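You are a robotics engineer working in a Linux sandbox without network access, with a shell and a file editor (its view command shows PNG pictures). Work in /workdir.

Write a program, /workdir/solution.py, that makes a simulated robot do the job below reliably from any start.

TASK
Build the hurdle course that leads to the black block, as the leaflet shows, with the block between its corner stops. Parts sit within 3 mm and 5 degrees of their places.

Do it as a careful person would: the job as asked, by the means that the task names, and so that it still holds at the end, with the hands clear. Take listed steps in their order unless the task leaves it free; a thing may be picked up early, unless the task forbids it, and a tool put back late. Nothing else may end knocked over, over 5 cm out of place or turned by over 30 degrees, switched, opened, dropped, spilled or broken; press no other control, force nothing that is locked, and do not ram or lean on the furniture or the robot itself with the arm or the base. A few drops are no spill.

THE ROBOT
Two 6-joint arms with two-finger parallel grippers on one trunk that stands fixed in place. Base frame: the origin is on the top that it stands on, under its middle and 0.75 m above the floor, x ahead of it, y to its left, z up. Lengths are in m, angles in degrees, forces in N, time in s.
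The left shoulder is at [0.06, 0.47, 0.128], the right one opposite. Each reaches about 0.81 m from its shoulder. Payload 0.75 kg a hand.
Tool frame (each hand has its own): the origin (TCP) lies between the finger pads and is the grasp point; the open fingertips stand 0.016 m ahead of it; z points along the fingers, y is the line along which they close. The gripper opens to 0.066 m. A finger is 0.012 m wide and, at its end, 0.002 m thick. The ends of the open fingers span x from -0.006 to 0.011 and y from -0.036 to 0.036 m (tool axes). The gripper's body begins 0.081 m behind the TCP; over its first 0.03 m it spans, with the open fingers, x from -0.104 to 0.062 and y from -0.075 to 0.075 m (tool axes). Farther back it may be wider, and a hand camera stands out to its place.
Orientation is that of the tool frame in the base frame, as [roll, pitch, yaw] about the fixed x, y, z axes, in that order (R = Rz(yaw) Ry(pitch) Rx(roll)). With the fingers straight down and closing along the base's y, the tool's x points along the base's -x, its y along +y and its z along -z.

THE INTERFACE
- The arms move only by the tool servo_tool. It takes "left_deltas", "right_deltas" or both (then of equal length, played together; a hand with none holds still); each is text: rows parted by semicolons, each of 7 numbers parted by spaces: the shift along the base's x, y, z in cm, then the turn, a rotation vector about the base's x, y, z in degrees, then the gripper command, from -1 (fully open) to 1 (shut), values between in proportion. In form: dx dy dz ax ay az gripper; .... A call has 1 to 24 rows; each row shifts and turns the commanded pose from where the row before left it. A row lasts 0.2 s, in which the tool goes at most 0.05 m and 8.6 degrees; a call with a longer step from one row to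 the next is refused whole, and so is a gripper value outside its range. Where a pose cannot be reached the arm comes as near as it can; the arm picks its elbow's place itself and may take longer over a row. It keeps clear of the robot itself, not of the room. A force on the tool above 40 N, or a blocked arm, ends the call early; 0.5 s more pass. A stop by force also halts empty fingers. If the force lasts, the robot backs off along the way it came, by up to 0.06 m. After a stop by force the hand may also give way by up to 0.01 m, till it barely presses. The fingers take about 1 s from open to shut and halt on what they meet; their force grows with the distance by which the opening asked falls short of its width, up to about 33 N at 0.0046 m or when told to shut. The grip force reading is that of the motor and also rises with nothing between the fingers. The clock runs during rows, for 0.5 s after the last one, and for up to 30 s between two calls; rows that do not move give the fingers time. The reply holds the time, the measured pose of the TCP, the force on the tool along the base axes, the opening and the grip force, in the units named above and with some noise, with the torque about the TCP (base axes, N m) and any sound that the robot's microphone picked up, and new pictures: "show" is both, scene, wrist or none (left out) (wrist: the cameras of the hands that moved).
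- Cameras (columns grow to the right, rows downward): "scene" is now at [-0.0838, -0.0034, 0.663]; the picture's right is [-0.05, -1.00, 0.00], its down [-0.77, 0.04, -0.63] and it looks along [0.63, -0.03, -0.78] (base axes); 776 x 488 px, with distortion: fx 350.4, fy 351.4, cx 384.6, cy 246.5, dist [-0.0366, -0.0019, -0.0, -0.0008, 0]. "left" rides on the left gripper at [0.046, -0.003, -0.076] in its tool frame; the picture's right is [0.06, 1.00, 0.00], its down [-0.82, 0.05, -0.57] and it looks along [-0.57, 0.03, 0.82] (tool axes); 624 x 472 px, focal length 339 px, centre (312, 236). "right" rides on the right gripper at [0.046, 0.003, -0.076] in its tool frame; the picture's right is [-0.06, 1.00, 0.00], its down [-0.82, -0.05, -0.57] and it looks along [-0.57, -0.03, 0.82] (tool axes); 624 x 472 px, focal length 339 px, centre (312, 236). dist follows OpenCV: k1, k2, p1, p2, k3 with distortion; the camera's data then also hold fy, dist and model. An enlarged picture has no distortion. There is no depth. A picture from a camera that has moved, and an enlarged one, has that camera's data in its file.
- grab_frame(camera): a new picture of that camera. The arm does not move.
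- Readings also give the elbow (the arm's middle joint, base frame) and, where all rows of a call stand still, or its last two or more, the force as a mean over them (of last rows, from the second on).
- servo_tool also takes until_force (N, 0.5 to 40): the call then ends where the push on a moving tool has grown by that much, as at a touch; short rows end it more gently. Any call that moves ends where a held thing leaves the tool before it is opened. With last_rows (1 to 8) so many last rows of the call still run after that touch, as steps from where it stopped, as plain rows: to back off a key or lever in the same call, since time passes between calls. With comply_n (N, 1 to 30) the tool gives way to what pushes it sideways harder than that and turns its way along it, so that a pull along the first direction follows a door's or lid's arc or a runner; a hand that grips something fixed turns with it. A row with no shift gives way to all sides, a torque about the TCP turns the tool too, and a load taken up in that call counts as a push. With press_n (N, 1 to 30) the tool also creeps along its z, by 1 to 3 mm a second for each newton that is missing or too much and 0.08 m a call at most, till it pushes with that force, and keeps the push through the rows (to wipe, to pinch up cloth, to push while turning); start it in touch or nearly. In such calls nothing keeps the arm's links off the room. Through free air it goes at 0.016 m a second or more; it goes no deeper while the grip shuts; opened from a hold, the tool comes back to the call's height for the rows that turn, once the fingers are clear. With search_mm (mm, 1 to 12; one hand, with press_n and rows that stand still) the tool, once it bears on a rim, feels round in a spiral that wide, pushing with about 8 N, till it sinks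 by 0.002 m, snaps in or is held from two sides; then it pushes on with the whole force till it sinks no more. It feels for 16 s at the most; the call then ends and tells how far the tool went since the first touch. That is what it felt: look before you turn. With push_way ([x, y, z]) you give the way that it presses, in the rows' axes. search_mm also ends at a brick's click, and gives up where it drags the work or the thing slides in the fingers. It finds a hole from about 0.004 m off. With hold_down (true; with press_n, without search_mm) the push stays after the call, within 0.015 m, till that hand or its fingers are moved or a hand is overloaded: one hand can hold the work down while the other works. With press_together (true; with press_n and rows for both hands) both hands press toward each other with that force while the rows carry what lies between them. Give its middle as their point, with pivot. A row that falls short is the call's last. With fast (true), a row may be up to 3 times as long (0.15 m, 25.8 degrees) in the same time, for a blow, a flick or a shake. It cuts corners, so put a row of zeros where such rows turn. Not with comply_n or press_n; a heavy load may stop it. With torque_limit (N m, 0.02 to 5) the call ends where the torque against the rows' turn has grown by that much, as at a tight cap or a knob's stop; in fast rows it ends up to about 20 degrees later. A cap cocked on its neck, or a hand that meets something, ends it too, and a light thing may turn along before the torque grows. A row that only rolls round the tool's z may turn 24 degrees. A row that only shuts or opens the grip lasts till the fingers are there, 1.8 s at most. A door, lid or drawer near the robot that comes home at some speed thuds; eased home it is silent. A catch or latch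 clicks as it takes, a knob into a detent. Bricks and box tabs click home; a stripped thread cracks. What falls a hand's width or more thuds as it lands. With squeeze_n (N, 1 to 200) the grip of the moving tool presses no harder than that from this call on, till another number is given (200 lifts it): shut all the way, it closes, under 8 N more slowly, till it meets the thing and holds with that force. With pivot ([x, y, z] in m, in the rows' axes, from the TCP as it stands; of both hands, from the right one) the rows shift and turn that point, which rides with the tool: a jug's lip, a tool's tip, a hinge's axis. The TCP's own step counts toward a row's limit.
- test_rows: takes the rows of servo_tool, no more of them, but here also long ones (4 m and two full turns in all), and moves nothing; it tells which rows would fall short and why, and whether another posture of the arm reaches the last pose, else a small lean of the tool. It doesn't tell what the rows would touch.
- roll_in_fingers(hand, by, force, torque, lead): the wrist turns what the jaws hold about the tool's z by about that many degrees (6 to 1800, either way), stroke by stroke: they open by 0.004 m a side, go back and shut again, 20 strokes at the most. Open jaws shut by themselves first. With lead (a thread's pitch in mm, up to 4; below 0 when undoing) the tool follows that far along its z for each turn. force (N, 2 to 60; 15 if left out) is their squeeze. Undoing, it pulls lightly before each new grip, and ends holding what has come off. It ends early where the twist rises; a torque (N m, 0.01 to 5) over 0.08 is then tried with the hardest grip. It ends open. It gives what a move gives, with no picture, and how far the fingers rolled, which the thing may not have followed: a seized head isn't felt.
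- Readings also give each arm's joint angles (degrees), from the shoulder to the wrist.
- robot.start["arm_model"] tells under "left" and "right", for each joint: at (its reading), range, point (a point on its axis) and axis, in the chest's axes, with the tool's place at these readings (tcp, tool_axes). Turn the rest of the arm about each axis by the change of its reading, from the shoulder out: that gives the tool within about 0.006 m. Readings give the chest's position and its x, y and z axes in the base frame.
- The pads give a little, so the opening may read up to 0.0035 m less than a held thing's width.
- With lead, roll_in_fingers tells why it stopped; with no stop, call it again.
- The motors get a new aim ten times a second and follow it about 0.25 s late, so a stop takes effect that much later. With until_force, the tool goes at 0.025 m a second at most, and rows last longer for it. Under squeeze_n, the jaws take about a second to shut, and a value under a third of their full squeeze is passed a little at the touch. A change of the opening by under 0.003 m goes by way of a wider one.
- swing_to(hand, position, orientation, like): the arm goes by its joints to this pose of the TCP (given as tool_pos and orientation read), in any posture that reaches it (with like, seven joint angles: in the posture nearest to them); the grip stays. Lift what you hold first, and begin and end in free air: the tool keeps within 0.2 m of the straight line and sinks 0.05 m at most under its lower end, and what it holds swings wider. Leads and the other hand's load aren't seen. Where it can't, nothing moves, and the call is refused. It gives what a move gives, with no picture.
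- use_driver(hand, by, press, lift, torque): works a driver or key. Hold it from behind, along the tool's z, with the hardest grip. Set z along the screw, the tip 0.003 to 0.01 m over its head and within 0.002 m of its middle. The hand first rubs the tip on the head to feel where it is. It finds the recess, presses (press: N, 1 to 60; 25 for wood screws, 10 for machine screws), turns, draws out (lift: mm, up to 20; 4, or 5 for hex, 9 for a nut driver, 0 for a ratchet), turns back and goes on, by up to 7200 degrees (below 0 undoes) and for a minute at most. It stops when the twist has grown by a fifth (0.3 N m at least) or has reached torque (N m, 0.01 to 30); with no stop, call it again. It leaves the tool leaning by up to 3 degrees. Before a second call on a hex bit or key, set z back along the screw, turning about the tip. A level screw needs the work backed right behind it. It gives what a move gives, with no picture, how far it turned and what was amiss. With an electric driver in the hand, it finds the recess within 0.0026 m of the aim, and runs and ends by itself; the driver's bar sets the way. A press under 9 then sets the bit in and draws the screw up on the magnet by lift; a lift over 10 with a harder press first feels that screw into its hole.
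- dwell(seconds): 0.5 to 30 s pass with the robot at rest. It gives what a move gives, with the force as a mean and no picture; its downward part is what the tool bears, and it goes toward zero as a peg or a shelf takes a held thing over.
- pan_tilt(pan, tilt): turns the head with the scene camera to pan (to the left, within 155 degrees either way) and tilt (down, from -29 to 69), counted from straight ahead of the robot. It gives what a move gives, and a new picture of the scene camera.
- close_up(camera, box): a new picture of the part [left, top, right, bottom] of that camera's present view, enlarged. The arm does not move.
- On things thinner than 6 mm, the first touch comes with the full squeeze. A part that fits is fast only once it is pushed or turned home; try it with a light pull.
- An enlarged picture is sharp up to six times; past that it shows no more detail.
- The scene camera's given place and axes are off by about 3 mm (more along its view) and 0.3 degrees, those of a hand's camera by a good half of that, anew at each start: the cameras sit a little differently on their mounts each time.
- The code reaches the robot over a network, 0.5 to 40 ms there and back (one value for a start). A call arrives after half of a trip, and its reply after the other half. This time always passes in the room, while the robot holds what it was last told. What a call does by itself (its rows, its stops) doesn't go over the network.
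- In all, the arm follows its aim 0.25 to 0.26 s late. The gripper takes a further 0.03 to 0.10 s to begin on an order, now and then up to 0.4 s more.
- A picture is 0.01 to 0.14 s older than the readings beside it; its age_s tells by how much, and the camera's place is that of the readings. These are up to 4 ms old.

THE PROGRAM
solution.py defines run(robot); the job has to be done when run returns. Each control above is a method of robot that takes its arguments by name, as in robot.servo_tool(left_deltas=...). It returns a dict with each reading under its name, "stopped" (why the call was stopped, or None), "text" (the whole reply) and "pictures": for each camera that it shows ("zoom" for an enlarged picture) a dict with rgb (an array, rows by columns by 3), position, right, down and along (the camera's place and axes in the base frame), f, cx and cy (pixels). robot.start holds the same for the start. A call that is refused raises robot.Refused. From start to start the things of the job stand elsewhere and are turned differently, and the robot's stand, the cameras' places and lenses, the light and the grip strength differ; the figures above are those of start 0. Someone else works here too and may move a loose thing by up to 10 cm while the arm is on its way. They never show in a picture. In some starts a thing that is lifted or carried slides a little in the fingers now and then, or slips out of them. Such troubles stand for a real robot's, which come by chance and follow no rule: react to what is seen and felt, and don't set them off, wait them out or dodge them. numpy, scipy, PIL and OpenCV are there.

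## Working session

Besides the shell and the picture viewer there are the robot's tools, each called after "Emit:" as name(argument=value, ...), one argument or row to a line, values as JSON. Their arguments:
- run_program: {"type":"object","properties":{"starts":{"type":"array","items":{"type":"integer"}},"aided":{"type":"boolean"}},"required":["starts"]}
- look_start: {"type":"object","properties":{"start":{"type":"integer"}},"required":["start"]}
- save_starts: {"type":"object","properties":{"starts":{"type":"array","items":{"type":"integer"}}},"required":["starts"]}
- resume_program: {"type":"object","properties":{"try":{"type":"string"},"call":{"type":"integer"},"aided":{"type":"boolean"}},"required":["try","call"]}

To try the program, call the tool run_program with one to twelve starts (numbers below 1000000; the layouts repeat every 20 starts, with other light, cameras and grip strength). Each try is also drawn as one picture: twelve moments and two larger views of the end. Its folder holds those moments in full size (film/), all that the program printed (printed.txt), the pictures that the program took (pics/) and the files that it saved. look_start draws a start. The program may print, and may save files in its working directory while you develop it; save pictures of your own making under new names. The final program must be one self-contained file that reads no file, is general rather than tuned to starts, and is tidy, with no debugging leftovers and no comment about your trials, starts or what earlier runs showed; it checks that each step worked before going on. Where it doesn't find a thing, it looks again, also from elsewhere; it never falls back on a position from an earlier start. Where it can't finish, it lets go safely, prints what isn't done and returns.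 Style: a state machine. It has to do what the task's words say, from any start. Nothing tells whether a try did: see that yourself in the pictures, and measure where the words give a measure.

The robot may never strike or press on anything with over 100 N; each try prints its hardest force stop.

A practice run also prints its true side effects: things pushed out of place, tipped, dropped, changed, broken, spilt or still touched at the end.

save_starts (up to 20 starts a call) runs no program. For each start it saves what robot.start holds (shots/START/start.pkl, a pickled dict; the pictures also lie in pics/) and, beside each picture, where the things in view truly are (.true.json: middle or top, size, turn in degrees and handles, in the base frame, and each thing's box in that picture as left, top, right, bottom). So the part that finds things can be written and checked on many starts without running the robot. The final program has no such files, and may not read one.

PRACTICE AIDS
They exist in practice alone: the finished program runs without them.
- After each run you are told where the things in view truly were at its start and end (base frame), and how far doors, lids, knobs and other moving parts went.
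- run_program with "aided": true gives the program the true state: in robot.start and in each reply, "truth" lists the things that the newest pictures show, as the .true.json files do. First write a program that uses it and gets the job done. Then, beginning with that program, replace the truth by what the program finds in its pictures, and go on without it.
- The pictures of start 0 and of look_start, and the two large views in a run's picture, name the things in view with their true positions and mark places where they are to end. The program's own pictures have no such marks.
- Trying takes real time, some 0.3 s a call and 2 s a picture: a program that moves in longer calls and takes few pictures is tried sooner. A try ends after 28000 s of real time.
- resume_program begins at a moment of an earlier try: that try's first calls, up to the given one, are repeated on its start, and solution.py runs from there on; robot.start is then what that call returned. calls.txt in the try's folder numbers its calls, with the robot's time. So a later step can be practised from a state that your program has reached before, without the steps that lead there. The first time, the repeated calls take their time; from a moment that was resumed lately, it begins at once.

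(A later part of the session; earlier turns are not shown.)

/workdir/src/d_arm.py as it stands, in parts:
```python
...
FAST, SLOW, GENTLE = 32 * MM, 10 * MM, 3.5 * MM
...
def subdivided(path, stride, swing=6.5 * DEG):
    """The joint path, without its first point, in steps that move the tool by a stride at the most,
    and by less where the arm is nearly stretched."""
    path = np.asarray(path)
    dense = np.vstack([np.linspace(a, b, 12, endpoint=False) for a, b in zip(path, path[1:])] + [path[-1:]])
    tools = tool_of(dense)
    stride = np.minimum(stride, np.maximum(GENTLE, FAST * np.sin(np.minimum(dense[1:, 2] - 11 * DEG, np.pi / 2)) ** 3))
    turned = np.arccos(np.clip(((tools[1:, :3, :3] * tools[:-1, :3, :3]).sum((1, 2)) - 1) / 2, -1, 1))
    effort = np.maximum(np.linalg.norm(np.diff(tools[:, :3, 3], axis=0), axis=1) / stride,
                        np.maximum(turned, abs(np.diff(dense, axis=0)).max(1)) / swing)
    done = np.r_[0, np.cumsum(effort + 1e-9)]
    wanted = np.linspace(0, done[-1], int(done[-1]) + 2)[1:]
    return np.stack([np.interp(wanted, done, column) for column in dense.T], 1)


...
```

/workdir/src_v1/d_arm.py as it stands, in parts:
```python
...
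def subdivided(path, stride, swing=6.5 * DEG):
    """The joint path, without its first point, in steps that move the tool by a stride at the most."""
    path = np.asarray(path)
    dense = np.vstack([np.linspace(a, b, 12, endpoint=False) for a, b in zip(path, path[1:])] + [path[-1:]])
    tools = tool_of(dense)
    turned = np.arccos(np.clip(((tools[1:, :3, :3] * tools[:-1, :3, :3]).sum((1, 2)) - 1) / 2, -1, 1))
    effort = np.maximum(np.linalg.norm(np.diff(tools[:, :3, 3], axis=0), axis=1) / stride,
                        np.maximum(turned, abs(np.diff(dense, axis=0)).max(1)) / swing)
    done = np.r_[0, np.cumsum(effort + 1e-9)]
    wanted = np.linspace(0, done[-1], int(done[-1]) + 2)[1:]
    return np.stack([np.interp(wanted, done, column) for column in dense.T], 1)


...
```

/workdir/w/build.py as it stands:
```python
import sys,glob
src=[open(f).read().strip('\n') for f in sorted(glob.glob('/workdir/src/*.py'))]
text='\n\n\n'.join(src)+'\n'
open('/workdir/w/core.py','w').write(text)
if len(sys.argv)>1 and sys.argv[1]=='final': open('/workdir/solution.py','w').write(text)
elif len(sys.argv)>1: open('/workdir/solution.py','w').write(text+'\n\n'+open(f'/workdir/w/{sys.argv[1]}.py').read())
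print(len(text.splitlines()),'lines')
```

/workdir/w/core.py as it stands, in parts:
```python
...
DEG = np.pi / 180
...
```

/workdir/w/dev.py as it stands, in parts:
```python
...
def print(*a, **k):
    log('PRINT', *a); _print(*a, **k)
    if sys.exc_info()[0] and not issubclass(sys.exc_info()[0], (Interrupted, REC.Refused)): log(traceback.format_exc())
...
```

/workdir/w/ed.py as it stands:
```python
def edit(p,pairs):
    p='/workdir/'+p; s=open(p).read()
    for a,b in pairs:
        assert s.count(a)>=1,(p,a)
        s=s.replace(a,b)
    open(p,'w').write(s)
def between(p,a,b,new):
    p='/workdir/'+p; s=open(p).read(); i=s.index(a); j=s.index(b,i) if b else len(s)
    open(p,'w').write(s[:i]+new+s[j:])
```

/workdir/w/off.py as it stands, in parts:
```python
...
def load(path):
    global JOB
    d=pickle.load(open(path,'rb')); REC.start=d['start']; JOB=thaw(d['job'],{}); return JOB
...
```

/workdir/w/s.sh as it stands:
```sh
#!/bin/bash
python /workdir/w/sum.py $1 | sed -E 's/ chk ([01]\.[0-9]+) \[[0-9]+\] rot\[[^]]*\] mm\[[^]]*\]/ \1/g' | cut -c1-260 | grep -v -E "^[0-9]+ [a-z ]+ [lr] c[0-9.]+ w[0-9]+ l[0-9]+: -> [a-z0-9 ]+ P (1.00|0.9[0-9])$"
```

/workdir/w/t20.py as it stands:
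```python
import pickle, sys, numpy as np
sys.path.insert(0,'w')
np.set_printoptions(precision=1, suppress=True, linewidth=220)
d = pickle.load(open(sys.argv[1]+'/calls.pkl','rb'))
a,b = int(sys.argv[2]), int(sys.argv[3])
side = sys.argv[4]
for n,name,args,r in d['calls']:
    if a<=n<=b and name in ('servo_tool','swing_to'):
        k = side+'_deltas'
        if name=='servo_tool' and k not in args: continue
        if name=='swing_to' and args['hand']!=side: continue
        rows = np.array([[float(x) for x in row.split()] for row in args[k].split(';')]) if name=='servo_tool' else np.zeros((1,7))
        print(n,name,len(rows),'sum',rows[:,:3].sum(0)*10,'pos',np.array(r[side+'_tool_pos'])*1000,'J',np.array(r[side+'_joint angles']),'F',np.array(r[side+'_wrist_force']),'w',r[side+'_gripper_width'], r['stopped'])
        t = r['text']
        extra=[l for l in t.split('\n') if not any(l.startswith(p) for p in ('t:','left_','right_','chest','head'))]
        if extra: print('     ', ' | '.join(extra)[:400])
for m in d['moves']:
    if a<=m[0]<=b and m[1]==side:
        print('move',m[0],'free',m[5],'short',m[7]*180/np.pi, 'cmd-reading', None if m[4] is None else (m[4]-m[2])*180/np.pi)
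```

```bash
cd /workdir && python w/t20.py runs/025_start133 270 300 left | grep servo | cut -c1-200; grep -E "move|push|SEAT" runs/025_start133/log.txt | head -24 | cut -c1-150
```

```text
271 servo_tool 24 sum [ 475.2 -252.8  -69.6] pos [575.4 459.  212.8] J [  0.   15.9   0.   74.6   3.3  67.2 -13.2] F [-11.7   0.2  -3.9] w 0.066 None
272 servo_tool 24 sum [ -45.9 -404.3  -55. ] pos [532.9  57.3 154.8] J [40.  33.4  0.  61.8  4.5 50.1 -9.4] F [-12.3   9.6  -1.6] w 0.066 None
273 servo_tool 14 sum [-67.7 -94.4 -52.6] pos [465.8 -40.8 107.9] J [50.5 39.   0.  62.3  5.2 40.7 -9. ] F [ 1.2 -2.3  5. ] w 0.066 None
275 servo_tool 3 sum [ 8.9 -1.2  3.3] pos [471.2 -41.6 107.2] J [50.2 40.   0.  60.6  4.9 41.4 -9.4] F [-1.6  0.7  3.7] w 0.066 None
276 servo_tool 3 sum [ 3.7 -5.7 -7.9] pos [474.8 -45.7  97.3] J [50.2 41.8  0.  59.4  4.9 40.8 -8.5] F [-9.9 13.5  0.2] w 0.066 None
277 servo_tool 9 sum [ 18.5 -30.8 -41.6] pos [495.9 -75.6  55.2] J [50.4 54.1  0.  44.4  4.8 43.3 -8.3] F [-13.7  17.8   0.1] w 0.066 None
278 servo_tool 3 sum [-1.8  2.2 -6.2] pos [495.5 -75.1  53. ] J [50.4 54.2  0.  44.4  4.8 43.5 -8.7] F [0.1 0.5 2.5] w 0.066 None
279 servo_tool 2 sum [0. 0. 0.] pos [494.7 -74.5  51.4] J [50.5 54.2  0.  44.6  4.7 43.5 -8.6] F [-12.9  14.7  -0.1] w 0.0504 None
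280 servo_tool 11 sum [ 1.4 -2.2 59. ] pos [494.8 -74.9  69.3] J [50.6 54.4  0.  40.4  3.8 48.4 -7.8] F [-1.9  2.6 -8.5] w 0.0504 None
283 servo_tool 24 sum [-37.3   1.5  38.4] pos [459.5 -75.4 109.2] J [ 52.2  49.5   0.   40.9   6.6  56.6 -12.9] F [ 4.7 -4.8 -5.9] w 0.0504 None
284 servo_tool 24 sum [-89.5 -32.8  -7.3] pos [ 370.4 -107.3  105.4] J [ 57.1  49.    0.   41.5  17.   63.4 -32.4] F [  7.2 -10.4  -5.7] w 0.0504 None
285 servo_tool 24 sum [-94.7 -20.1   2.1] pos [ 276.5 -129.6  115.7] J [ 62.3  48.7   0.   41.1  27.4  70.6 -51.8] F [  5.9 -11.9  -3.9] w 0.0504 None
286 servo_tool 24 sum [-97.2  -5.7  12.1] pos [ 180.8 -135.   132. ] J [ 67.4  48.3   0.   41.2  37.9  78.4 -71.7] F [-1.5  2.7 -7.8] w 0.0504 None
287 servo_tool 15 sum [ -1.2  -7.1 -71.8] pos [ 178.1 -142.1   78.7] J [ 67.8  52.    0.   44.6  39.6  73.3 -76.9] F [ 2.2 -5.5  0.8] w 0.0504 None
290 servo_tool 4 sum [ 4.5 -0.6  2.4] pos [ 179.1 -141.    65.9] J [ 67.4  52.    0.   47.5  41.2  70.9 -79.8] F [  7.  -17.   -2.5] w 0.0504 None
291 servo_tool 3 sum [ -3.3   0.9 -28.3] pos [ 179.1 -142.    58.4] J [ 67.4  52.6   0.   47.7  41.5  70.2 -80.6] F [-2.1  6.6  3.1] w 0.0504 None
292 servo_tool 4 sum [ 0.7 -1.  14.7] pos [ 179.  -142.4   58.1] J [ 67.4  52.3   0.   48.5  42.   69.5 -81.2] F [  9.2 -17.    3.1] w 0.0504 None
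293 servo_tool 2 sum [0. 0. 0.] pos [ 179.1 -142.5   58.2] J [ 67.4  52.4   0.   48.4  41.9  69.5 -81.2] F [-3.2  8.9 -1.6] w 0.066 None
294 servo_tool 12 sum [36.4 39.3 58.8] pos [ 212.5 -104.8  105.5] J [ 62.6  45.2   0.   52.9  41.9  75.7 -82.5] F [ 5.2 -9.4 -4.3] w 0.066 None
296 servo_tool 24 sum [175.9 134.7  38.7] pos [389.4  27.9 151.8] J [ 41.3  35.4   0.   59.1  35.4  81.2 -71.9] F [ 13.3 -12.1  -0.1] w 0.066 None
297 servo_tool 24 sum [112.7 385.3  58.2] pos [507.7 414.3 216. ] J [ -2.9  15.6   0.   74.6  23.   88.  -53.7] F [13.8  1.1  1.1] w 0.066 None
298 servo_tool 22 sum [-398.8  292.2   46.6] pos [104.9 710.5 276.1] J [-80.2 -19.1   0.  100.6   1.  101.5 -21.5] F [2.7 9.2 3.8] w 0.066 None
[ 273   11]     move l str32 miss rot[-0.2 -0.1 -0. ] mm[-2.2 -4.6 -0.8] F [ 1.2 -2.3  5. ] w 66.00
[ 275   14]     move l str10 miss rot[ 0.2 -0.4 -0.3] mm[ 0.4 -1.2  3.2] F [-1.6  0.7  3.7] w 66.00
[ 276   15]     move l str10 miss rot[-0.2  0.   0.5] mm[ 0.3 -0.1  0.9] F [-9.9 13.5  0.2] w 66.00
[ 277   16]     move l str10 miss rot[-0.4 -0.1  0.2] mm[ 0.5 -0.8  1.3] F [-13.7  17.8   0.1] w 66.00
[ 278   17]     move l str10 miss rot[-0.  -0.  -0.1] mm[ 0.1 -0.3 -0.9] F [0.1 0.5 2.5] w 66.00
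[ 280   20]     move l str4 miss rot[1.  0.3 0.1] mm[  0.2  -0.4 -10.2] F [-1.9  2.6 -8.5] w 50.40
[ 287   47]     move l str32 miss rot[ 0.6  0.4 -0.2] mm[-1.2 -1.3 -7. ] F [ 2.2 -5.5  0.8] w 50.40
[ 287   47] CARRY -> SEAT spot [ 165. -160.    0.] lean 39
[ 290   53]     move l str10 miss rot[0.1 0.2 0. ] mm[-0.1 -0.2 -1.1] F [  7.  -17.   -2.5] w 50.40
[ 291   54]     move l str10 miss rot[-0.1  0.2 -0.1] mm[-0.  -1.1 -0.7] F [-2.1  6.6  3.1] w 50.40
[ 292   56]     move l str4 miss rot[-0.5  0.3  0.1] mm[-0.1 -1.4  3. ] F [  9.2 -17.    3.1] w 50.40
[ 292   56] SEAT -> RELEASE 
[ 294   59]     move l str10 miss rot[ 0.9  0.8 -0.1] mm[ -2.3   2.4 -11.5] F [ 5.2 -9.4 -4.3] w 66.00
[ 298   70]     move l str32 miss rot[-0.7 -0.2 -0.2] mm[-2.9 -5.9 -5. ] F [2.7 9.2 3.8] w 66.00
[ 304   77]     move r str32 miss rot[-0.3  0.1 -0.4] mm[-2.   1.3 -0. ] F [0.3 1.2 4. ] w 65.50
[ 306   79]     move r str10 miss rot[-0.1 -0.1  0.2] mm[-1.   0.7 -0.8] F [-0.8  1.8  4.8] w 65.50
[ 307   80]     move r str10 miss rot[-0.2 -0.1  0.1] mm[-0.9  1.2  0.3] F [-0.4  1.6  5.3] w 65.50
[ 308   80]     move r str10 miss rot[-0.3 -0.1  0.1] mm[-0.4 -0.4 -1.4] F [ 2.8 11.3  0.6] w 65.50
[ 309   81]     move r str10 miss rot[-0.2  0.   0. ] mm[-0.   0.6 -0.3] F [-1.   2.1  4.3] w 65.50
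[ 311   85]     move r str4 miss rot[-0.8  0.3 -0.1] mm[ 0.9 -1.1 -3.9] F [ -0.4   0.2 -10.8] w 50.40
[ 314   89]     move r str32 miss rot[ 0.2  0.3 -0.4] mm[-0.8 -0.5  0.9] F [1.  2.3 1.8] w 50.40
[ 314   89] CARRY -> SEAT block lean 0
[ 318   95]     move r str10 miss rot[ 0.3 -0.1  0.1] mm[ 0.9  0.4 -0. ] F [-6.3 -7.6 -3. ] w 50.40
[ 319   95]     move r str10 miss rot[-0.2  0.3  0.1] mm[ 0.3 -0.7 -1. ] F [1.  1.5 3.2] w 50.40
```

```bash
cd /workdir && python - <<'E'
import sys; sys.path.insert(0,'/workdir/w')
from ed import *
edit('src/d_arm.py',[('''in steps that move the tool by a stride at the most,
    and by less where the arm is nearly stretched."""''','''in steps that move the tool by a stride at the most.
    The shoulder of a nearly stretched arm goes slowly, as its friction would read as a great force."""'''),
('''    stride = np.minimum(stride, np.maximum(GENTLE, FAST * np.sin(np.minimum(dense[1:, 2] - 11 * DEG, np.pi / 2)) ** 3))
''','''    steps = abs(np.diff(dense, axis=0))
    steps[:, 1] /= np.sin((dense[1:, 2] - 11 * DEG).clip(30 * DEG, 90 * DEG)) ** 4
'''),
('np.maximum(turned, abs(np.diff(dense, axis=0)).max(1)) / swing)','np.maximum(turned, steps.max(1)) / swing)')])
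E
python w/build.py dev
```

```text
2364 lines
```

Emit:
resume_program(
  try="024_start133",
  call=270,
  aided=false,
)

```text
start 133: the program ran to its end; ended at 497 s after 61 calls; force stops 0; side effects: none; picture: runs/026_start133/film.png
truly, at the start (base frame, m): corner stop middle [0.468, -0.243, 0.023], turned -90.0 degrees; corner stop middle [0.468, -0.306, 0.023], turned -90.0 degrees; corner stop middle [0.468, -0.37, 0.023], turned -90.0 degrees; corner stop middle [0.464, -0.506, 0.007], turned 107.0 degrees; block middle [0.498, -0.092, 0.038], turned -146.0 degrees; hurdle post middle [0.455, 0.421, 0.067], turned -94.0 degrees; hurdle post middle [0.385, 0.426, 0.067], turned -94.0 degrees; striped bar middle [0.24, -0.232, 0.014], turned 134.0 degrees; hurdle post middle [0.449, 0.336, 0.053], turned -94.0 degrees; hurdle post middle [0.379, 0.341, 0.053], turned -94.0 degrees; striped bar middle [0.362, -0.491, 0.006], turned -100.0 degrees; hurdle post middle [0.345, 0.298, 0.038], turned -140.0 degrees; hurdle post middle [0.253, 0.319, 0.038], turned 44.0 degrees; striped bar middle [0.36, -0.311, 0.014], turned 177.0 degrees; course plate middle [0.33, 0.0, 0.009], turned -90.0 degrees; course parts board middle [0.364, 0.342, 0.01], turned -94.0 degrees
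truly, at the end (base frame, m): corner stop middle [0.381, -0.083, 0.021], turned 180.0 degrees; corner stop middle [0.279, -0.083, 0.021], turned -90.0 degrees; corner stop middle [0.279, -0.132, 0.021], turned 1.0 degrees; block middle [0.329, -0.108, 0.056], turned 90.0 degrees; hurdle post middle [0.455, 0.421, 0.067], turned -94.0 degrees; hurdle post middle [0.385, 0.426, 0.067], turned -94.0 degrees; striped bar middle [0.236, -0.233, 0.014], turned 126.0 degrees; hurdle post middle [0.449, 0.336, 0.053], turned -94.0 degrees; hurdle post middle [0.379, 0.341, 0.053], turned -94.0 degrees; striped bar middle [0.362, -0.491, 0.006], turned -100.0 degrees; hurdle post middle [0.345, 0.298, 0.038], turned -140.0 degrees; hurdle post middle [0.253, 0.319, 0.038], turned 44.0 degrees; striped bar middle [0.357, -0.312, 0.014], turned 177.0 degrees; start cone middle [0.522, -0.506, 0.023], turned -167.0 degrees
```

```bash
cd /workdir && echo '{"moves":0}' > w/cfg.json && python - <<'E'
import pickle,numpy as np
d=pickle.load(open('runs/023_start113/calls.pkl','rb'))['calls']
last={}
for n,name,a,r in d[:330]:
    for t in r.get('truth') or []:
        if 'bar' in t['name'] and 'centre' in t:
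            k=tuple(np.round(np.array(t['centre'][:2])/0.04+[.3,.2]))
            v=(t['centre'],t['yaw'])
            if last.get(k)!=v: print(n,name,v)
            last[k]=v
E
```

```text
1 swing_to ([0.24, -0.232, 0.014], 134.0)
1 swing_to ([0.362, -0.491, 0.006], -100.0)
1 swing_to ([0.36, -0.311, 0.014], 177.0)
130 servo_tool ([0.24, -0.232, 0.014], 133.0)
199 servo_tool ([0.238, -0.232, 0.014], 127.0)
199 servo_tool ([0.359, -0.311, 0.014], 177.0)
272 servo_tool ([0.238, -0.232, 0.014], 126.0)
```

```bash
cd /workdir && python w/build.py dev
```

```text
2364 lines
```

Emit:
run_program(
  starts=[120,122,123,125,127,128,129,131],
  aided=false,
)

```text
start 120: the program ran to its end; ended at 991 s after 714 calls; force stops 0; side effects: none; picture: runs/027_start120/film.png
truly, at the start (base frame, m): corner stop middle [0.427, -0.225, 0.023], turned -97.0 degrees; corner stop middle [0.419, -0.287, 0.023], turned -97.0 degrees; corner stop middle [0.411, -0.351, 0.023], turned -97.0 degrees; corner stop middle [0.501, -0.397, 0.007], turned -27.0 degrees; block middle [0.484, -0.062, 0.038], turned -154.0 degrees; hurdle post middle [0.459, 0.472, 0.067], turned -101.0 degrees; hurdle post middle [0.39, 0.485, 0.067], turned -101.0 degrees; striped bar middle [0.23, -0.366, 0.014], turned 93.0 degrees; hurdle post middle [0.443, 0.388, 0.053], turned -101.0 degrees; hurdle post middle [0.374, 0.401, 0.053], turned -101.0 degrees; striped bar middle [0.281, -0.488, 0.006], turned 117.0 degrees; hurdle post middle [0.49, 0.04, 0.03], turned 174.0 degrees; hurdle post middle [0.324, 0.371, 0.038], turned 137.0 degrees; striped bar middle [0.548, -0.36, 0.006], turned -2.0 degrees; start cone middle [0.533, -0.184, 0.023], turned -164.0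 degrees; course plate middle [0.33, 0.05, 0.009], turned -90.0 degrees
truly, at the end (base frame, m): corner stop middle [0.279, -0.034, 0.021], turned -90.0 degrees; corner stop middle [0.381, -0.034, 0.021], turned -180.0 degrees; corner stop middle [0.279, -0.082, 0.021], turned 1.0 degrees; corner stop middle [0.381, -0.082, 0.021], turned 90.0 degrees; block middle [0.329, -0.059, 0.056], turned 90.0 degrees; hurdle post middle [0.389, 0.026, 0.065], turned -90.0 degrees; hurdle post middle [0.271, 0.026, 0.065], turned -89.0 degrees; striped bar middle [0.33, 0.146, 0.068], turned 90.0 degrees; hurdle post middle [0.389, 0.086, 0.051], turned -90.0 degrees; hurdle post middle [0.271, 0.086, 0.051], turned -90.0 degrees; striped bar middle [0.331, 0.086, 0.096], turned -90.0 degrees; hurdle post middle [0.389, 0.146, 0.037], turned 90.0 degrees; hurdle post middle [0.271, 0.146, 0.037], turned 90.0 degrees; striped bar middle [0.33, 0.026, 0.124], turned 90.0 degrees; start cone middle [0.33, 0.192, 0.03], turned -90.0 degrees
truly, parts that move: cardboard flap turns from 0 (shut) to 150 (open) degrees: -0 at the start, -0 to -0 on the way, -0 at the end

start 122: the program ran to its end; ended at 1064 s after 768 calls; force stops 0; side effects: none; picture: runs/027_start122/film.png
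truly, at the start (base frame, m): corner stop middle [0.468, -0.193, 0.023], turned -90.0 degrees; corner stop middle [0.468, -0.256, 0.023], turned -90.0 degrees; corner stop middle [0.468, -0.32, 0.023], turned -90.0 degrees; corner stop middle [0.474, -0.485, 0.007], turned 126.0 degrees; block middle [0.494, 0.046, 0.038], turned -89.0 degrees; hurdle post middle [0.46, 0.465, 0.067], turned -90.0 degrees; hurdle post middle [0.39, 0.465, 0.067], turned -90.0 degrees; striped bar middle [0.273, -0.369, 0.014], turned 99.0 degrees; hurdle post middle [0.46, 0.38, 0.053], turned -90.0 degrees; hurdle post middle [0.39, 0.38, 0.053], turned -90.0 degrees; striped bar middle [0.266, -0.132, 0.006], turned -91.0 degrees; hurdle post middle [0.426, 0.529, 0.03], turned -20.0 degrees; hurdle post middle [0.49, 0.293, 0.038], turned -69.0 degrees; striped bar middle [0.533, -0.421, 0.006], turned 174.0 degrees; start cone middle [0.57, -0.305, 0.023], turned -145.0 degrees; course plate middle [0.33, 0.05, 0.009], turned -90.0 degrees
truly, at the end (base frame, m): corner stop middle [0.279, -0.034, 0.021], turned -90.0 degrees; corner stop middle [0.381, -0.034, 0.021], turned -180.0 degrees; corner stop middle [0.279, -0.083, 0.021], turned 0.0 degrees; corner stop middle [0.381, -0.083, 0.021], turned 90.0 degrees; block middle [0.33, -0.058, 0.056], turned -90.0 degrees; hurdle post middle [0.389, 0.026, 0.065], turned -90.0 degrees; hurdle post middle [0.271, 0.026, 0.065], turned -90.0 degrees; striped bar middle [0.329, 0.146, 0.068], turned 90.0 degrees; hurdle post middle [0.389, 0.086, 0.051], turned -90.0 degrees; hurdle post middle [0.271, 0.086, 0.051], turned -90.0 degrees; striped bar middle [0.331, 0.026, 0.124], turned 90.0 degrees; hurdle post middle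 [0.271, 0.146, 0.037], turned -90.0 degrees; hurdle post middle [0.389, 0.146, 0.037], turned -90.0 degrees; striped bar middle [0.331, 0.086, 0.096], turned 90.0 degrees; start cone middle [0.33, 0.192, 0.03], turned 0.0 degrees
truly, parts that move: cardboard flap turns from 0 (shut) to 150 (open) degrees: -0 at the start, -0 to -0 on the way, -0 at the end
The corner stop 2 does not sit right.

start 123: the program ran to its end; ended at 1025 s after 757 calls; force stops 0; side effects: none; picture: runs/027_start123/film.png
truly, at the start (base frame, m): corner stop middle [0.414, -0.106, 0.007], turned 130.0 degrees; corner stop middle [0.418, -0.256, 0.023], turned -90.0 degrees; corner stop middle [0.418, -0.32, 0.023], turned -90.0 degrees; corner stop middle [0.423, -0.405, 0.015], turned 91.0 degrees; block middle [0.442, -0.002, 0.038], turned 131.0 degrees; hurdle post middle [0.393, 0.48, 0.067], turned -89.0 degrees; hurdle post middle [0.323, 0.479, 0.067], turned -89.0 degrees; striped bar middle [0.372, -0.15, 0.014], turned 179.0 degrees; hurdle post middle [0.394, 0.395, 0.053], turned -89.0 degrees; hurdle post middle [0.324, 0.394, 0.053], turned -89.0 degrees; striped bar middle [0.52, -0.252, 0.01], turned 67.0 degrees; hurdle post middle [0.267, 0.391, 0.038], turned -155.0 degrees; hurdle post middle [0.206, 0.389, 0.038], turned 164.0 degrees; striped bar middle [0.306, -0.351, 0.014], turned -77.0 degrees; start cone middle [0.277, -0.22, 0.031], turned 77.0 degrees; course leaflet middle [0.57, 0.403, 0.133], turned -90.0 degrees
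truly, at the end (base frame, m): corner stop middle [0.229, -0.034, 0.021], turned -90.0 degrees; corner stop middle [0.229, -0.082, 0.021], turned 0.0 degrees; corner stop middle [0.331, -0.082, 0.021], turned 89.0 degrees; corner stop middle [0.331, -0.034, 0.021], turned 179.0 degrees; block middle [0.279, -0.057, 0.056], turned 90.0 degrees; hurdle post middle [0.339, 0.026, 0.065], turned -90.0 degrees; hurdle post middle [0.221, 0.026, 0.065], turned -90.0 degrees; striped bar middle [0.28, 0.146, 0.068], turned 90.0 degrees; hurdle post middle [0.339, 0.086, 0.051], turned -90.0 degrees; hurdle post middle [0.221, 0.086, 0.051], turned -90.0 degrees; striped bar middle [0.28, 0.086, 0.096], turned 90.0 degrees; hurdle post middle [0.339, 0.146, 0.037], turned 90.0 degrees; hurdle post middle [0.221, 0.146, 0.037], turned -90.0 degrees; striped bar middle [0.281, 0.026, 0.124], turned -90.0 degrees; start cone middle [0.28, 0.192, 0.03], turned 90.0 degrees
truly, parts that move: cardboard flap turns from 0 (shut) to 150 (open) degrees: -0 at the start, -0 to -0 on the way, -0 at the end
The corner stop 1 does not sit right.

start 125: the program ran to its end; ended at 1022 s after 759 calls; force stops 0; side effects: none; picture: runs/027_start125/film.png
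truly, at the start (base frame, m): corner stop middle [0.398, -0.193, 0.023], turned -83.0 degrees; corner stop middle [0.406, -0.256, 0.023], turned -83.0 degrees; corner stop middle [0.414, -0.319, 0.023], turned -83.0 degrees; corner stop middle [0.421, -0.382, 0.023], turned -83.0 degrees; block middle [0.446, 0.12, 0.038], turned -131.0 degrees; hurdle post middle [0.41, 0.465, 0.067], turned -90.0 degrees; hurdle post middle [0.34, 0.465, 0.067], turned -90.0 degrees; striped bar middle [0.491, -0.261, 0.006], turned -2.0 degrees; hurdle post middle [0.41, 0.38, 0.053], turned -90.0 degrees; hurdle post middle [0.34, 0.38, 0.053], turned -90.0 degrees; striped bar middle [0.389, -0.446, 0.012], turned -169.0 degrees; hurdle post middle [0.279, 0.316, 0.038], turned 60.0 degrees; hurdle post middle [0.305, 0.594, 0.03], turned -44.0 degrees; striped bar middle [0.238, -0.357, 0.014], turned -125.0 degrees; start cone middle [0.593, -0.266, 0.023], turned 176.0 degrees; drink bottle cap middle [0.581, -0.414, 0.228], turned -65.0 degrees
truly, at the end (base frame, m): corner stop middle [0.229, -0.033, 0.021], turned -88.0 degrees; corner stop middle [0.331, -0.033, 0.021], turned 179.0 degrees; corner stop middle [0.331, -0.082, 0.021], turned 88.0 degrees; corner stop middle [0.229, -0.082, 0.021], turned 1.0 degrees; block middle [0.28, -0.056, 0.056], turned -90.0 degrees; hurdle post middle [0.221, 0.026, 0.065], turned -90.0 degrees; hurdle post middle [0.339, 0.026, 0.065], turned -90.0 degrees; striped bar middle [0.281, 0.146, 0.068], turned -90.0 degrees; hurdle post middle [0.339, 0.086, 0.051], turned -90.0 degrees; hurdle post middle [0.221, 0.086, 0.051], turned -90.0 degrees; striped bar middle [0.28, 0.086, 0.096], turned -90.0 degrees; hurdle post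 middle [0.339, 0.146, 0.037], turned 90.0 degrees; hurdle post middle [0.221, 0.146, 0.037], turned -90.0 degrees; striped bar middle [0.279, 0.026, 0.124], turned -90.0 degrees; start cone middle [0.28, 0.192, 0.03], turned -179.0 degrees
truly, parts that move: cardboard flap turns from 0 (shut) to 150 (open) degrees: -0 at the start, -0 to -0 on the way, -0 at the end

start 127: the program ran to its end; ended at 937 s after 685 calls; force stops 0; side effects: none; picture: runs/027_start127/film.png
truly, at the start (base frame, m): corner stop middle [0.418, -0.193, 0.023], turned -90.0 degrees; corner stop middle [0.418, -0.256, 0.023], turned -90.0 degrees; corner stop middle [0.418, -0.32, 0.023], turned -90.0 degrees; corner stop middle [0.459, -0.436, 0.007], turned -89.0 degrees; block middle [0.438, -0.044, 0.038], turned 116.0 degrees; hurdle post middle [0.41, 0.465, 0.067], turned -90.0 degrees; hurdle post middle [0.34, 0.465, 0.067], turned -90.0 degrees; striped bar middle [0.195, -0.171, 0.014], turned 128.0 degrees; hurdle post middle [0.41, 0.38, 0.053], turned -90.0 degrees; hurdle post middle [0.34, 0.38, 0.053], turned -90.0 degrees; striped bar middle [0.301, -0.476, 0.006], turned 130.0 degrees; hurdle post middle [0.451, 0.145, 0.03], turned -90.0 degrees; hurdle post middle [0.262, 0.527, 0.03], turned -30.0 degrees; striped bar middle [0.476, -0.299, 0.006], turned -2.0 degrees; start cone middle [0.329, -0.336, 0.031], turned -112.0 degrees; course plate middle [0.28, 0.05, 0.009], turned -90.0 degrees
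truly, at the end (base frame, m): corner stop middle [0.229, -0.033, 0.021], turned -90.0 degrees; corner stop middle [0.331, -0.034, 0.021], turned -179.0 degrees; corner stop middle [0.229, -0.083, 0.021], turned 1.0 degrees; corner stop middle [0.331, -0.082, 0.021], turned 90.0 degrees; block middle [0.28, -0.058, 0.056], turned -90.0 degrees; hurdle post middle [0.339, 0.026, 0.065], turned -89.0 degrees; hurdle post middle [0.221, 0.026, 0.065], turned -90.0 degrees; striped bar middle [0.279, 0.146, 0.068], turned 90.0 degrees; hurdle post middle [0.339, 0.086, 0.051], turned -90.0 degrees; hurdle post middle [0.221, 0.086, 0.051], turned -90.0 degrees; striped bar middle [0.281, 0.086, 0.096], turned 90.0 degrees; hurdle post middle [0.221, 0.146, 0.037], turned -90.0 degrees; hurdle post middle [0.339, 0.146, 0.037], turned -90.0 degrees; striped bar middle [0.28, 0.026, 0.124], turned -90.0 degrees; start cone middle [0.28, 0.192, 0.03], turned 90.0 degrees
truly, parts that move: cardboard flap turns from 0 (shut) to 150 (open) degrees: -0 at the start, -0 to -0 on the way, -0 at the end

start 128: the program ran to its end; ended at 943 s after 680 calls; force stops 0; side effects: none; picture: runs/027_start128/film.png
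truly, at the start (base frame, m): corner stop middle [0.413, -0.175, 0.007], turned -79.0 degrees; corner stop middle [0.368, -0.356, 0.023], turned -90.0 degrees; corner stop middle [0.368, -0.42, 0.023], turned -90.0 degrees; block middle [0.394, -0.007, 0.038], turned -18.0 degrees; hurdle post middle [0.34, 0.376, 0.067], turned -91.0 degrees; hurdle post middle [0.27, 0.377, 0.067], turned -91.0 degrees; striped bar middle [0.218, -0.255, 0.014], turned -83.0 degrees; hurdle post middle [0.339, 0.291, 0.053], turned -91.0 degrees; hurdle post middle [0.269, 0.292, 0.053], turned -91.0 degrees; striped bar middle [0.202, -0.538, 0.012], turned 15.0 degrees; hurdle post middle [0.167, 0.32, 0.038], turned 158.0 degrees; hurdle post middle [0.202, 0.425, 0.038], turned 121.0 degrees; striped bar middle [0.442, -0.409, 0.006], turned 169.0 degrees; course plate middle [0.23, -0.05, 0.009], turned -90.0 degrees; cardboard obstacle middle [0.519, -0.121, 0.1], turned -89.0 degrees; course parts board middle [0.254, 0.292, 0.01], turned -91.0 degrees
truly, at the end (base frame, m): corner stop middle [0.281, -0.133, 0.021], turned -180.0 degrees; corner stop middle [0.179, -0.133, 0.021], turned -90.0 degrees; corner stop middle [0.179, -0.182, 0.021], turned 0.0 degrees; block middle [0.231, -0.157, 0.056], turned -90.0 degrees; hurdle post middle [0.289, -0.074, 0.065], turned -90.0 degrees; hurdle post middle [0.171, -0.074, 0.065], turned -90.0 degrees; striped bar middle [0.23, 0.046, 0.068], turned -90.0 degrees; hurdle post middle [0.289, -0.014, 0.051], turned -90.0 degrees; hurdle post middle [0.171, -0.014, 0.051], turned -90.0 degrees; striped bar middle [0.231, -0.074, 0.124], turned 90.0 degrees; hurdle post middle [0.171, 0.046, 0.037], turned 90.0 degrees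; hurdle post middle [0.289, 0.046, 0.037], turned -90.0 degrees; striped bar middle [0.23, -0.014, 0.096], turned 90.0 degrees; start cone middle [0.23, 0.092, 0.03], turned 90.0 degrees
truly, parts that move: cardboard flap turns from 0 (shut) to 150 (open) degrees: -0 at the start, -0 to -0 on the way, -0 at the end

start 129: the program ran to its end; ended at 1515 s after 989 calls; force stops 0; side effects: none; picture: runs/027_start129/film.png
truly, at the start (base frame, m): corner stop middle [0.468, -0.243, 0.023], turned -90.0 degrees; corner stop middle [0.468, -0.306, 0.023], turned -90.0 degrees; corner stop middle [0.456, -0.407, 0.022], turned -165.0 degrees; corner stop middle [0.46, -0.447, 0.018], turned 41.0 degrees; block middle [0.485, 0.04, 0.038], turned 163.0 degrees; hurdle post middle [0.439, 0.446, 0.067], turned -87.0 degrees; hurdle post middle [0.369, 0.443, 0.067], turned -87.0 degrees; striped bar middle [0.414, -0.176, 0.006], turned -80.0 degrees; hurdle post middle [0.443, 0.361, 0.053], turned -87.0 degrees; hurdle post middle [0.373, 0.358, 0.053], turned -87.0 degrees; striped bar middle [0.335, -0.291, 0.02], turned -90.0 degrees; hurdle post middle [0.292, 0.269, 0.038], turned -35.0 degrees; hurdle post middle [0.526, -0.053, 0.03], turned 52.0 degrees; striped bar middle [0.282, -0.385, 0.014], turned -119.0 degrees; start cone middle [0.551, -0.424, 0.013], turned 94.0 degrees; course plate middle [0.33, 0.0, 0.009], turned -90.0 degrees
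truly, at the end (base frame, m): corner stop middle [0.279, -0.133, 0.021], turned 0.0 degrees; corner stop middle [0.278, -0.084, 0.021], turned -92.0 degrees; corner stop middle [0.381, -0.083, 0.021], turned 179.0 degrees; block middle [0.329, -0.109, 0.056], turned 90.0 degrees; hurdle post middle [0.389, -0.024, 0.065], turned -90.0 degrees; hurdle post middle [0.271, -0.024, 0.065], turned -90.0 degrees; striped bar middle [0.328, -0.024, 0.124], turned 90.0 degrees; hurdle post middle [0.389, 0.036, 0.051], turned -90.0 degrees; hurdle post middle [0.271, 0.036, 0.051], turned -90.0 degrees; striped bar middle [0.33, 0.096, 0.068], turned -90.0 degrees; hurdle post middle [0.271, 0.096, 0.037], turned -90.0 degrees; hurdle post middle [0.389, 0.096, 0.037], turned 90.0 degrees; striped bar middle [0.331, 0.036, 0.096], turned -90.0 degrees; start cone middle [0.33, 0.142, 0.03], turned 0.0 degrees
truly, parts that move: cardboard flap turns from 0 (shut) to 150 (open) degrees: -0 at the start, -0 to -0 on the way, -0 at the end; right table drawer slides from 0 (shut) to 330 (open) mm: 0 at the start, 0 to 0 on the way, 0 at the end; left table drawer slides from 0 (shut) to 330 (open) mm: 0 at the start, 0 to 0 on the way, 0 at the end
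The bar on the blue posts does not sit right.
The bar on the yellow posts does not sit right.
The fingers did not get hold of the bar.
The fingers did not get hold of the yellow post.

start 131: the program ran to its end; ended at 952 s after 687 calls; force stops 0; side effects: none; picture: runs/027_start131/film.png
truly, at the start (base frame, m): corner stop middle [0.468, -0.193, 0.023], turned -90.0 degrees; corner stop middle [0.468, -0.256, 0.023], turned -90.0 degrees; corner stop middle [0.468, -0.32, 0.023], turned -90.0 degrees; corner stop middle [0.488, -0.484, 0.007], turned 28.0 degrees; block middle [0.493, 0.078, 0.038], turned -94.0 degrees; hurdle post middle [0.44, 0.48, 0.067], turned -86.0 degrees; hurdle post middle [0.37, 0.474, 0.067], turned -85.0 degrees; striped bar middle [0.331, -0.335, 0.014], turned -88.0 degrees; hurdle post middle [0.447, 0.395, 0.053], turned -86.0 degrees; hurdle post middle [0.377, 0.389, 0.053], turned -85.0 degrees; striped bar middle [0.315, -0.44, 0.012], turned -176.0 degrees; hurdle post middle [0.292, 0.445, 0.038], turned -60.0 degrees; hurdle post middle [0.506, 0.215, 0.03], turned 180.0 degrees; striped bar middle [0.53, -0.306, 0.006], turned -174.0 degrees; start cone middle [0.244, -0.287, 0.031], turned 85.0 degrees; course plate middle [0.33, 0.05, 0.009], turned -90.0 degrees
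truly, at the end (base frame, m): corner stop middle [0.279, -0.034, 0.021], turned -90.0 degrees; corner stop middle [0.381, -0.033, 0.021], turned 180.0 degrees; corner stop middle [0.279, -0.083, 0.021], turned 0.0 degrees; corner stop middle [0.381, -0.082, 0.021], turned 90.0 degrees; block middle [0.331, -0.058, 0.056], turned -90.0 degrees; hurdle post middle [0.271, 0.026, 0.065], turned -90.0 degrees; hurdle post middle [0.389, 0.026, 0.065], turned -90.0 degrees; striped bar middle [0.331, 0.146, 0.068], turned -90.0 degrees; hurdle post middle [0.389, 0.086, 0.051], turned -90.0 degrees; hurdle post middle [0.271, 0.086, 0.051], turned -90.0 degrees; striped bar middle [0.331, 0.086, 0.096], turned -90.0 degrees; hurdle post middle [0.389, 0.146, 0.037], turned -90.0 degrees; hurdle post middle [0.271, 0.146, 0.037], turned 90.0 degrees; striped bar middle [0.33, 0.026, 0.124], turned 90.0 degrees; start cone middle [0.33, 0.192, 0.03], turned 91.0 degrees
truly, parts that move: cardboard flap turns from 0 (shut) to 150 (open) degrees: -0 at the start, -0 to -0 on the way, -0 at the end; right table drawer slides from 0 (shut) to 330 (open) mm: 0 at the start, 0 to 0 on the way, 0 at the end
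The block is not where it was.
```

```bash
cd /workdir && w/s.sh 027_start129 | grep -v "^   verify" | cut -c1-230; n=$(grep -n "bar on the blue posts does not" runs/027_start129/log.txt | head -1 | cut -d: -f1); tail -n +$((n-22)) runs/027_start129/log.txt | grep -v -E "  sight|SURVEY -> EX|EXAMINE ->|== done|  learn|GRASP -> CARRY|RELEASE -> SUR|SEAT -> REL|verify (orange|black|green|purple)" | cut -c1-150 | head -110
```

```text
## 027_start129
521 start cone r c17.3 w26 l15: -> spot [123. 117.  13.] lean 45
554 start cone l c10.9 w26 l37: -> start cone lean 56 x P (held@588 [0.45, 0.98]) 1.00
734 bar r c0.0 w12 l0: rechoose
771 bar l c0.0 w12 l0: !!777 PRINT The fingers did not get hold of the bar.
802 bar l c4.3 w12 l0: rechoose
807 yellow post l c5.2 w18 l0: -> spot [300. 270.  19.] lean 5
837 bar r c5.3 w12 l35: -> spot [155.  80.   6.] lean 0
871 yellow post l c0.2 w18 l0: !!876 PRINT The fingers did not get hold of the yellow post.
[ 703  961]   verify blue 0.98 [61] rot[-0.2 -0.6  0. ] mm[-0.5  0.1  0.1]
[ 704  962]   verify blue 0.97 [73] rot[-0.1 -0.4 -0.3] mm[-0.2 -0.1  0.1]
[ 705  962]   verify yellow 0.94 [66] rot[-0.  -0.6 -0.2] mm[-0.4  0.   0.1]
[ 706  963]   verify yellow 1.00 [75] rot[-0.1 -0.5 -0.7] mm[-0.2 -0.1  0.1]
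[ 710  966]   verify red 0.96 [98] rot[-0.  -0.2  0.3] mm[-1.2  0.1  0.3]
[ 711  967]   verify red 0.85 [102] rot[-0.  -0.1 -0. ] mm[-2.5 -0.1  0.1]
[ 712  968]   verify red 0.94 [96] rot[-0.  -0.2  0.1] mm[-3.   0.1  0.3]
[ 716  975]   verify red 1.00 [87] rot[0.  0.2 0.4] mm[ 0.4  0.1 -0.3]
[ 716  975]   check bar on the green posts 1.00 [87] rot[0.  0.2 0.4] mm[ 0.4  0.1 -0.3]
[ 722  988]   verify red 1.00 [81] rot[0.  0.4 0. ] mm[-1.9  0.2 -0.6]
[ 722  988]   check bar on the yellow posts 1.00 [81] rot[0.  0.4 0. ] mm[-1.9  0.2 -0.6]
[ 728 1000]   verify red 1.00 [94] rot[0.  0.1 0.1] mm[-2.   0.1 -0.5]
[ 728 1000] PRINT The bar on the blue posts does not sit right.
[ 728 1000]   check bar on the blue posts 1.00 [94] rot[0.  0.1 0.1] mm[-2.   0.1 -0.5]
[ 728 1000] VERIFY -> SURVEY 
[ 734 1011] CHOOSE -> INSPECT bar right cost 0.0 w12 open 28 lean 0 at [333. -27. 136.]
[ 737 1017]   remeasure bar True [0.97] [65] merits [2.27] rot[ 0.  -0.4  0.1] mm[ 0.2 -0.4 -0.2] 
[ 737 1017] INSPECT -> CHOOSE bar right cost 0.0 w12 open 28 lean 0 at [333. -27. 136.]
[ 737 1017] CHOOSE -> VERIFY bar right cost 0.0 w12 open 28 lean 0 at [333. -27. 136.]
[ 745 1026]   verify blue 1.00 [60] rot[-0.2 -0.6  0. ] mm[-0.5  0.1  0.2]
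[ 746 1027]   verify blue 1.00 [73] rot[-0.1 -0.4 -0.3] mm[-0.1 -0.1  0.1]
[ 747 1027]   verify yellow 0.94 [66] rot[-0.  -0.6 -0.2] mm[-0.4  0.   0.1]
[ 748 1028]   verify yellow 1.00 [75] rot[-0.1 -0.5 -0.7] mm[-0.3 -0.1  0.1]
[ 752 1031]   verify red 0.96 [98] rot[-0.  -0.2  0.3] mm[-1.2  0.1  0.3]
[ 753 1031]   verify red 0.88 [102] rot[-0.  -0.1 -0. ] mm[-2.5 -0.1  0.1]
[ 754 1032]   verify red 0.94 [96] rot[ 0.   0.1 -0.1] mm[-1.2  0.3  0.3]
[ 758 1037]   verify red 1.00 [99] rot[-0.  -0.1  0.2] mm[ 0.2  0.3 -0.2]
[ 758 1037]   check bar on the green posts 1.00 [99] rot[-0.  -0.1  0.2] mm[ 0.2  0.3 -0.2]
[ 761 1041]   verify red 1.00 [75] rot[0.  0.2 0.1] mm[-2.  -0.2 -0.4]
[ 761 1041] PRINT The bar on the yellow posts does not sit right.
[ 761 1041]   check bar on the yellow posts 1.00 [75] rot[0.  0.2 0.1] mm[-2.  -0.2 -0.4]
[ 765 1048]   verify red 1.00 [104] rot[ 0.   0.3 -0.1] mm[0.1 0.3 0.5]
[ 765 1048]   check bar on the blue posts 1.00 [104] rot[ 0.   0.3 -0.1] mm[0.1 0.3 0.5]
[ 765 1048] VERIFY -> SURVEY 
[ 771 1057] CHOOSE -> INSPECT bar left cost 0.0 w12 open 28 lean 0 at [334.  33. 108.]
[ 774 1063]   remeasure bar True [0.96] [64] merits [2.21] rot[-0.  -0.2 -0.1] mm[-0.3 -0.1  0.2] 
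[ 774 1064] INSPECT -> GRASP bar left cost 0.0 w12 open 28 lean 0 at [333.  32. 108.]
[ 777 1066] PRINT The fingers did not get hold of the bar.
[ 781 1071] GRASP -> SURVEY 
[ 789 1081]   verify red 0.88 [83] rot[-0.  -0.1 -0. ] mm[-2.6 -0.1  0.1]
[ 794 1087]   remeasure yellow post False [0.07] [5] merits [1.07 1.05 0.91] rot[0. 0. 0.] mm[0. 0. 0.] 
[ 794 1087] CHOOSE -> SEARCH 
[ 796 1091]   remeasure yellow post True [0.8  0.88] [51 75] merits [2.2  2.16 2.13] rot[ 0.1 -0.4 -0.6] mm[ 3.2  2.1 -4.6] 
[ 802 1101]   verify yellow 1.00 [35] rot[-0.1  0.1  1.7] mm[ 0.3 -0.3 -0.1]
[ 802 1101] SEARCH -> EXAMINE 
[ 802 1191] CHOOSE -> INSPECT bar left cost 4.3 w12 open 28 lean 0 at [327.  33. 109.]
[ 807 1214]   remeasure bar True [0.96 0.88] [52 73] merits [2.17] rot[-0.  -0.1  0. ] mm[ 0.9  0.4 -0.1] 
[ 807 1214] INSPECT -> CHOOSE bar left cost 4.3 w12 open 28 lean 0 at [327.  33. 109.]
[ 807 1214] CHOOSE -> INSPECT yellow post left cost 5.2 w18 open 34 lean 0 at [274.  34.  71.]
[ 810 1218]   remeasure yellow post True [0.98 0.88] [64 75] merits [2.14 2.1 ] rot[-0.1 -0.1  0.1] mm[ 1.8 -1.5 -3.4] 
[ 810 1219] INSPECT -> GRASP yellow post left cost 5.2 w18 open 34 lean 1 at [276.  33.  67.]
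[ 817 1228]   held [0.7  0.95] [31 21] rot[-1.7 -4.5  1. ] mm[ 1.1 -0.3  7. ] w 16.90 
[ 818 1255] CARRY -> SEAT spot [300. 270.  19.] lean 5
[ 820 1256]   held [0.92 0.97] [54 38] rot[-0.3  5.  -1.6] mm[-1.9 -0.2 -3.3] w 16.90 
[ 827 1264]   remeasure yellow post True [1.] [70] merits [2.91 2.69] rot[ 0.1 -0.1 -1.6] mm[ 0.5 -1.  -0.7] 
[ 837 1280]   remeasure bar True [0.94 0.98] [ 94 106] merits [2.07 1.31 1.31] rot[ 0.2 -8.5 -0.4] mm[ 0.2 -0.2  3.5] 
[ 837 1384] CHOOSE -> INSPECT bar right cost 5.3 w12 open 28 lean 35 at [326.  35.  71.]
[ 843 1401]   remeasure bar True [0.94 0.98] [ 60 106] merits [1.72] rot[-0.   0.2  0. ] mm[-0.8 -0.1  0.3] 
[ 843 1413] INSPECT -> GRASP bar right cost 5.2 w12 open 28 lean 35 at [325.  35.  71.]
[ 853 1425]   held [0.85 0.  ] [53  0] rot[ 0.  -0.2  0.1] mm[0.2 0.1 0.9] w 10.40 
[ 855 1429] CARRY -> SEAT spot [155.  80.   6.] lean 0
[ 857 1431]   held [0.91 1.  ] [51 14] rot[-0.   0.1  0. ] mm[0.  0.1 0.1] w 10.40 
[ 864 1435]   remeasure bar True [0.97] [62] merits [2.24] rot[ 0.3 -0.   0. ] mm[-1.4  0.5 -0.1] 
[ 871 1444] CHOOSE -> INSPECT yellow post left cost 0.2 w18 open 34 lean 0 at [303. 271.  64.]
[ 873 1446]   remeasure yellow post True [1.] [70] merits [2.92 2.72] rot[ 0.1 -0.1  0.5] mm[-0.5 -0.5  0.3] 
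[ 873 1447] INSPECT -> GRASP yellow post left cost 0.2 w18 open 34 lean 0 at [302. 271.  65.]
[ 876 1448] PRINT The fingers did not get hold of the yellow post.
[ 879 1452] GRASP -> SURVEY 
[ 888 1461]   remeasure yellow post True [0.99 0.99] [78 98] merits [2.89 2.89 2.66] rot[-0.  -0.1 -0.4] mm[ 0.7  0.2 -0.4] 
[ 888 1461] CHOOSE -> INSPECT yellow post left cost 0.2 w18 open 34 lean 0 at [298. 267.  65.]
[ 890 1464]   remeasure yellow post True [1.   0.99] [74 98] merits [2.89 2.69] rot[0.  0.1 0.1] mm[-0.3  0.  -0.7] 
[ 890 1464] INSPECT -> GRASP yellow post left cost 0.2 w18 open 34 lean 0 at [298. 267.  64.]
[ 901 1472]   held [0.77 0.  ] [43  0] rot[-0.5 -1.1  0.1] mm[ 1.1 -0.6  0.9] w 17.30 
[ 902 1475] CARRY -> SEAT near yellow post lean 1
[ 904 1476]   held [0.85 1.  ] [67 15] rot[ 0.2  0.5 -0. ] mm[0.4 0.  0.9] w 17.30 
[ 909 1481]   push True [ 1.2 1.2 24.3] [-0.2 -0.3 18.8] [-0.4 -0.7 13.5] *[ 0.1 -0. -0.4]
[ 911 1482]   held [0.87 0.  ] [48  0] rot[ 0.1  0.1 -0.3] mm[-0.1  0.   0.2] w 17.30 
[ 916 1486]   check near yellow post 1.00 [70] rot[-0.1 -0.2  0. ] mm[ 0.3 -0.  -0.4]
[ 922 1492] CHOOSE -> INSPECT bar left cost 0.1 w12 open 28 lean 0 at [154.  77.  18.]
[ 925 1496]   remeasure bar True [0.95] [63] merits [2.19] rot[-0.6 -0.   0.1] mm[-0.2 -0.2 -0.2] 
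[ 925 1497] INSPECT -> GRASP bar left cost 0.1 w12 open 28 lean 0 at [153.  77.  18.]
[ 932 1502]   held [0.87 1.  ] [48 42] rot[-0.   0.3 -0.4] mm[ 1.2 -0.7 -0.3] w 10.40 
[ 933 1505] CARRY -> SEAT bar on the yellow posts lean 1
[ 935 1506]   held [0.93 0.91] [52 43] rot[ 0.  -0.1  0.1] mm[-0.1  0.   0.1] w 10.40 
[ 943 1511]   push True [ 0.4 -0.2 20.2] [-0.7 -0.3 12.1] [1.2 1.1 7.4] [ 0. -0.3 5.7] [-0.8 0.8 7.7] [-0.4 0.5 6.9] *[ 0.4 -0.8 -0.5]
[ 945 1512]   held [0.93 0.85] [52 41] rot[0.  0.1 0. ] mm[ 0.1  0.  -0.3] w 10.40 
[ 950 1515]   check bar on the yellow posts 0.97 [64] rot[-0.  -0.1  0.1] mm[ 0.3 -0.2 -0.1]
[ 956 1521] CHOOSE -> VERIFY bar left cost 0.1 w12 open 28 lean 0 at [153.  77.  18.]
[ 962 1525]   verify blue 1.00 [60] rot[-0.2 -0.6  0. ] mm[-0.5  0.   0.2]
[ 963 1525]   verify blue 0.96 [73] rot[-0.1 -0.4 -0.1] mm[-0.1 -0.1  0. ]
[ 964 1526]   verify yellow 0.96 [67] rot[-0.1 -0.5 -0.2] mm[-0.   0.1  0.1]
[ 965 1527]   verify yellow 1.00 [75] rot[-0.1 -0.5 -0.6] mm[-0.3 -0.1  0.1]
[ 969 1530]   verify red 0.96 [98] rot[-0.  -0.2  0.3] mm[-1.2  0.1  0.3]
[ 970 1531]   verify red 0.86 [99] rot[-0.  -0.1  0.1] mm[-0.3 -0.1  0.2]
[ 971 1532]   verify red 0.94 [96] rot[ 0.   0.1 -0.1] mm[-1.2  0.3  0.3]
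[ 975 1539]   verify red 1.00 [95] rot[-0.  -0.3  0.2] mm[ 0.2  0.4 -0.2]
[ 975 1539]   check bar on the green posts 1.00 [95] rot[-0.  -0.3  0.2] mm[ 0.2  0.4 -0.2]
[ 981 1553]   verify red 0.97 [87] rot[0.  0.3 0.1] mm[ 0.7  0.2 -0.4]
[ 981 1553]   check bar on the yellow posts 0.97 [84] rot[0.  0.3 0.1] mm[ 0.7  0.2 -0.4]
[ 987 1568]   verify red 1.00 [106] rot[ 0.   0.3 -0.1] mm[-0.   0.   0.3]
[ 987 1568]   check bar on the blue posts 1.00 [106] rot[ 0.   0.3 -0.1] mm[-0.   0.   0.3]
[ 987 1568] VERIFY -> FINISH 
[ 989 1572] FINISH -> DONE 
```

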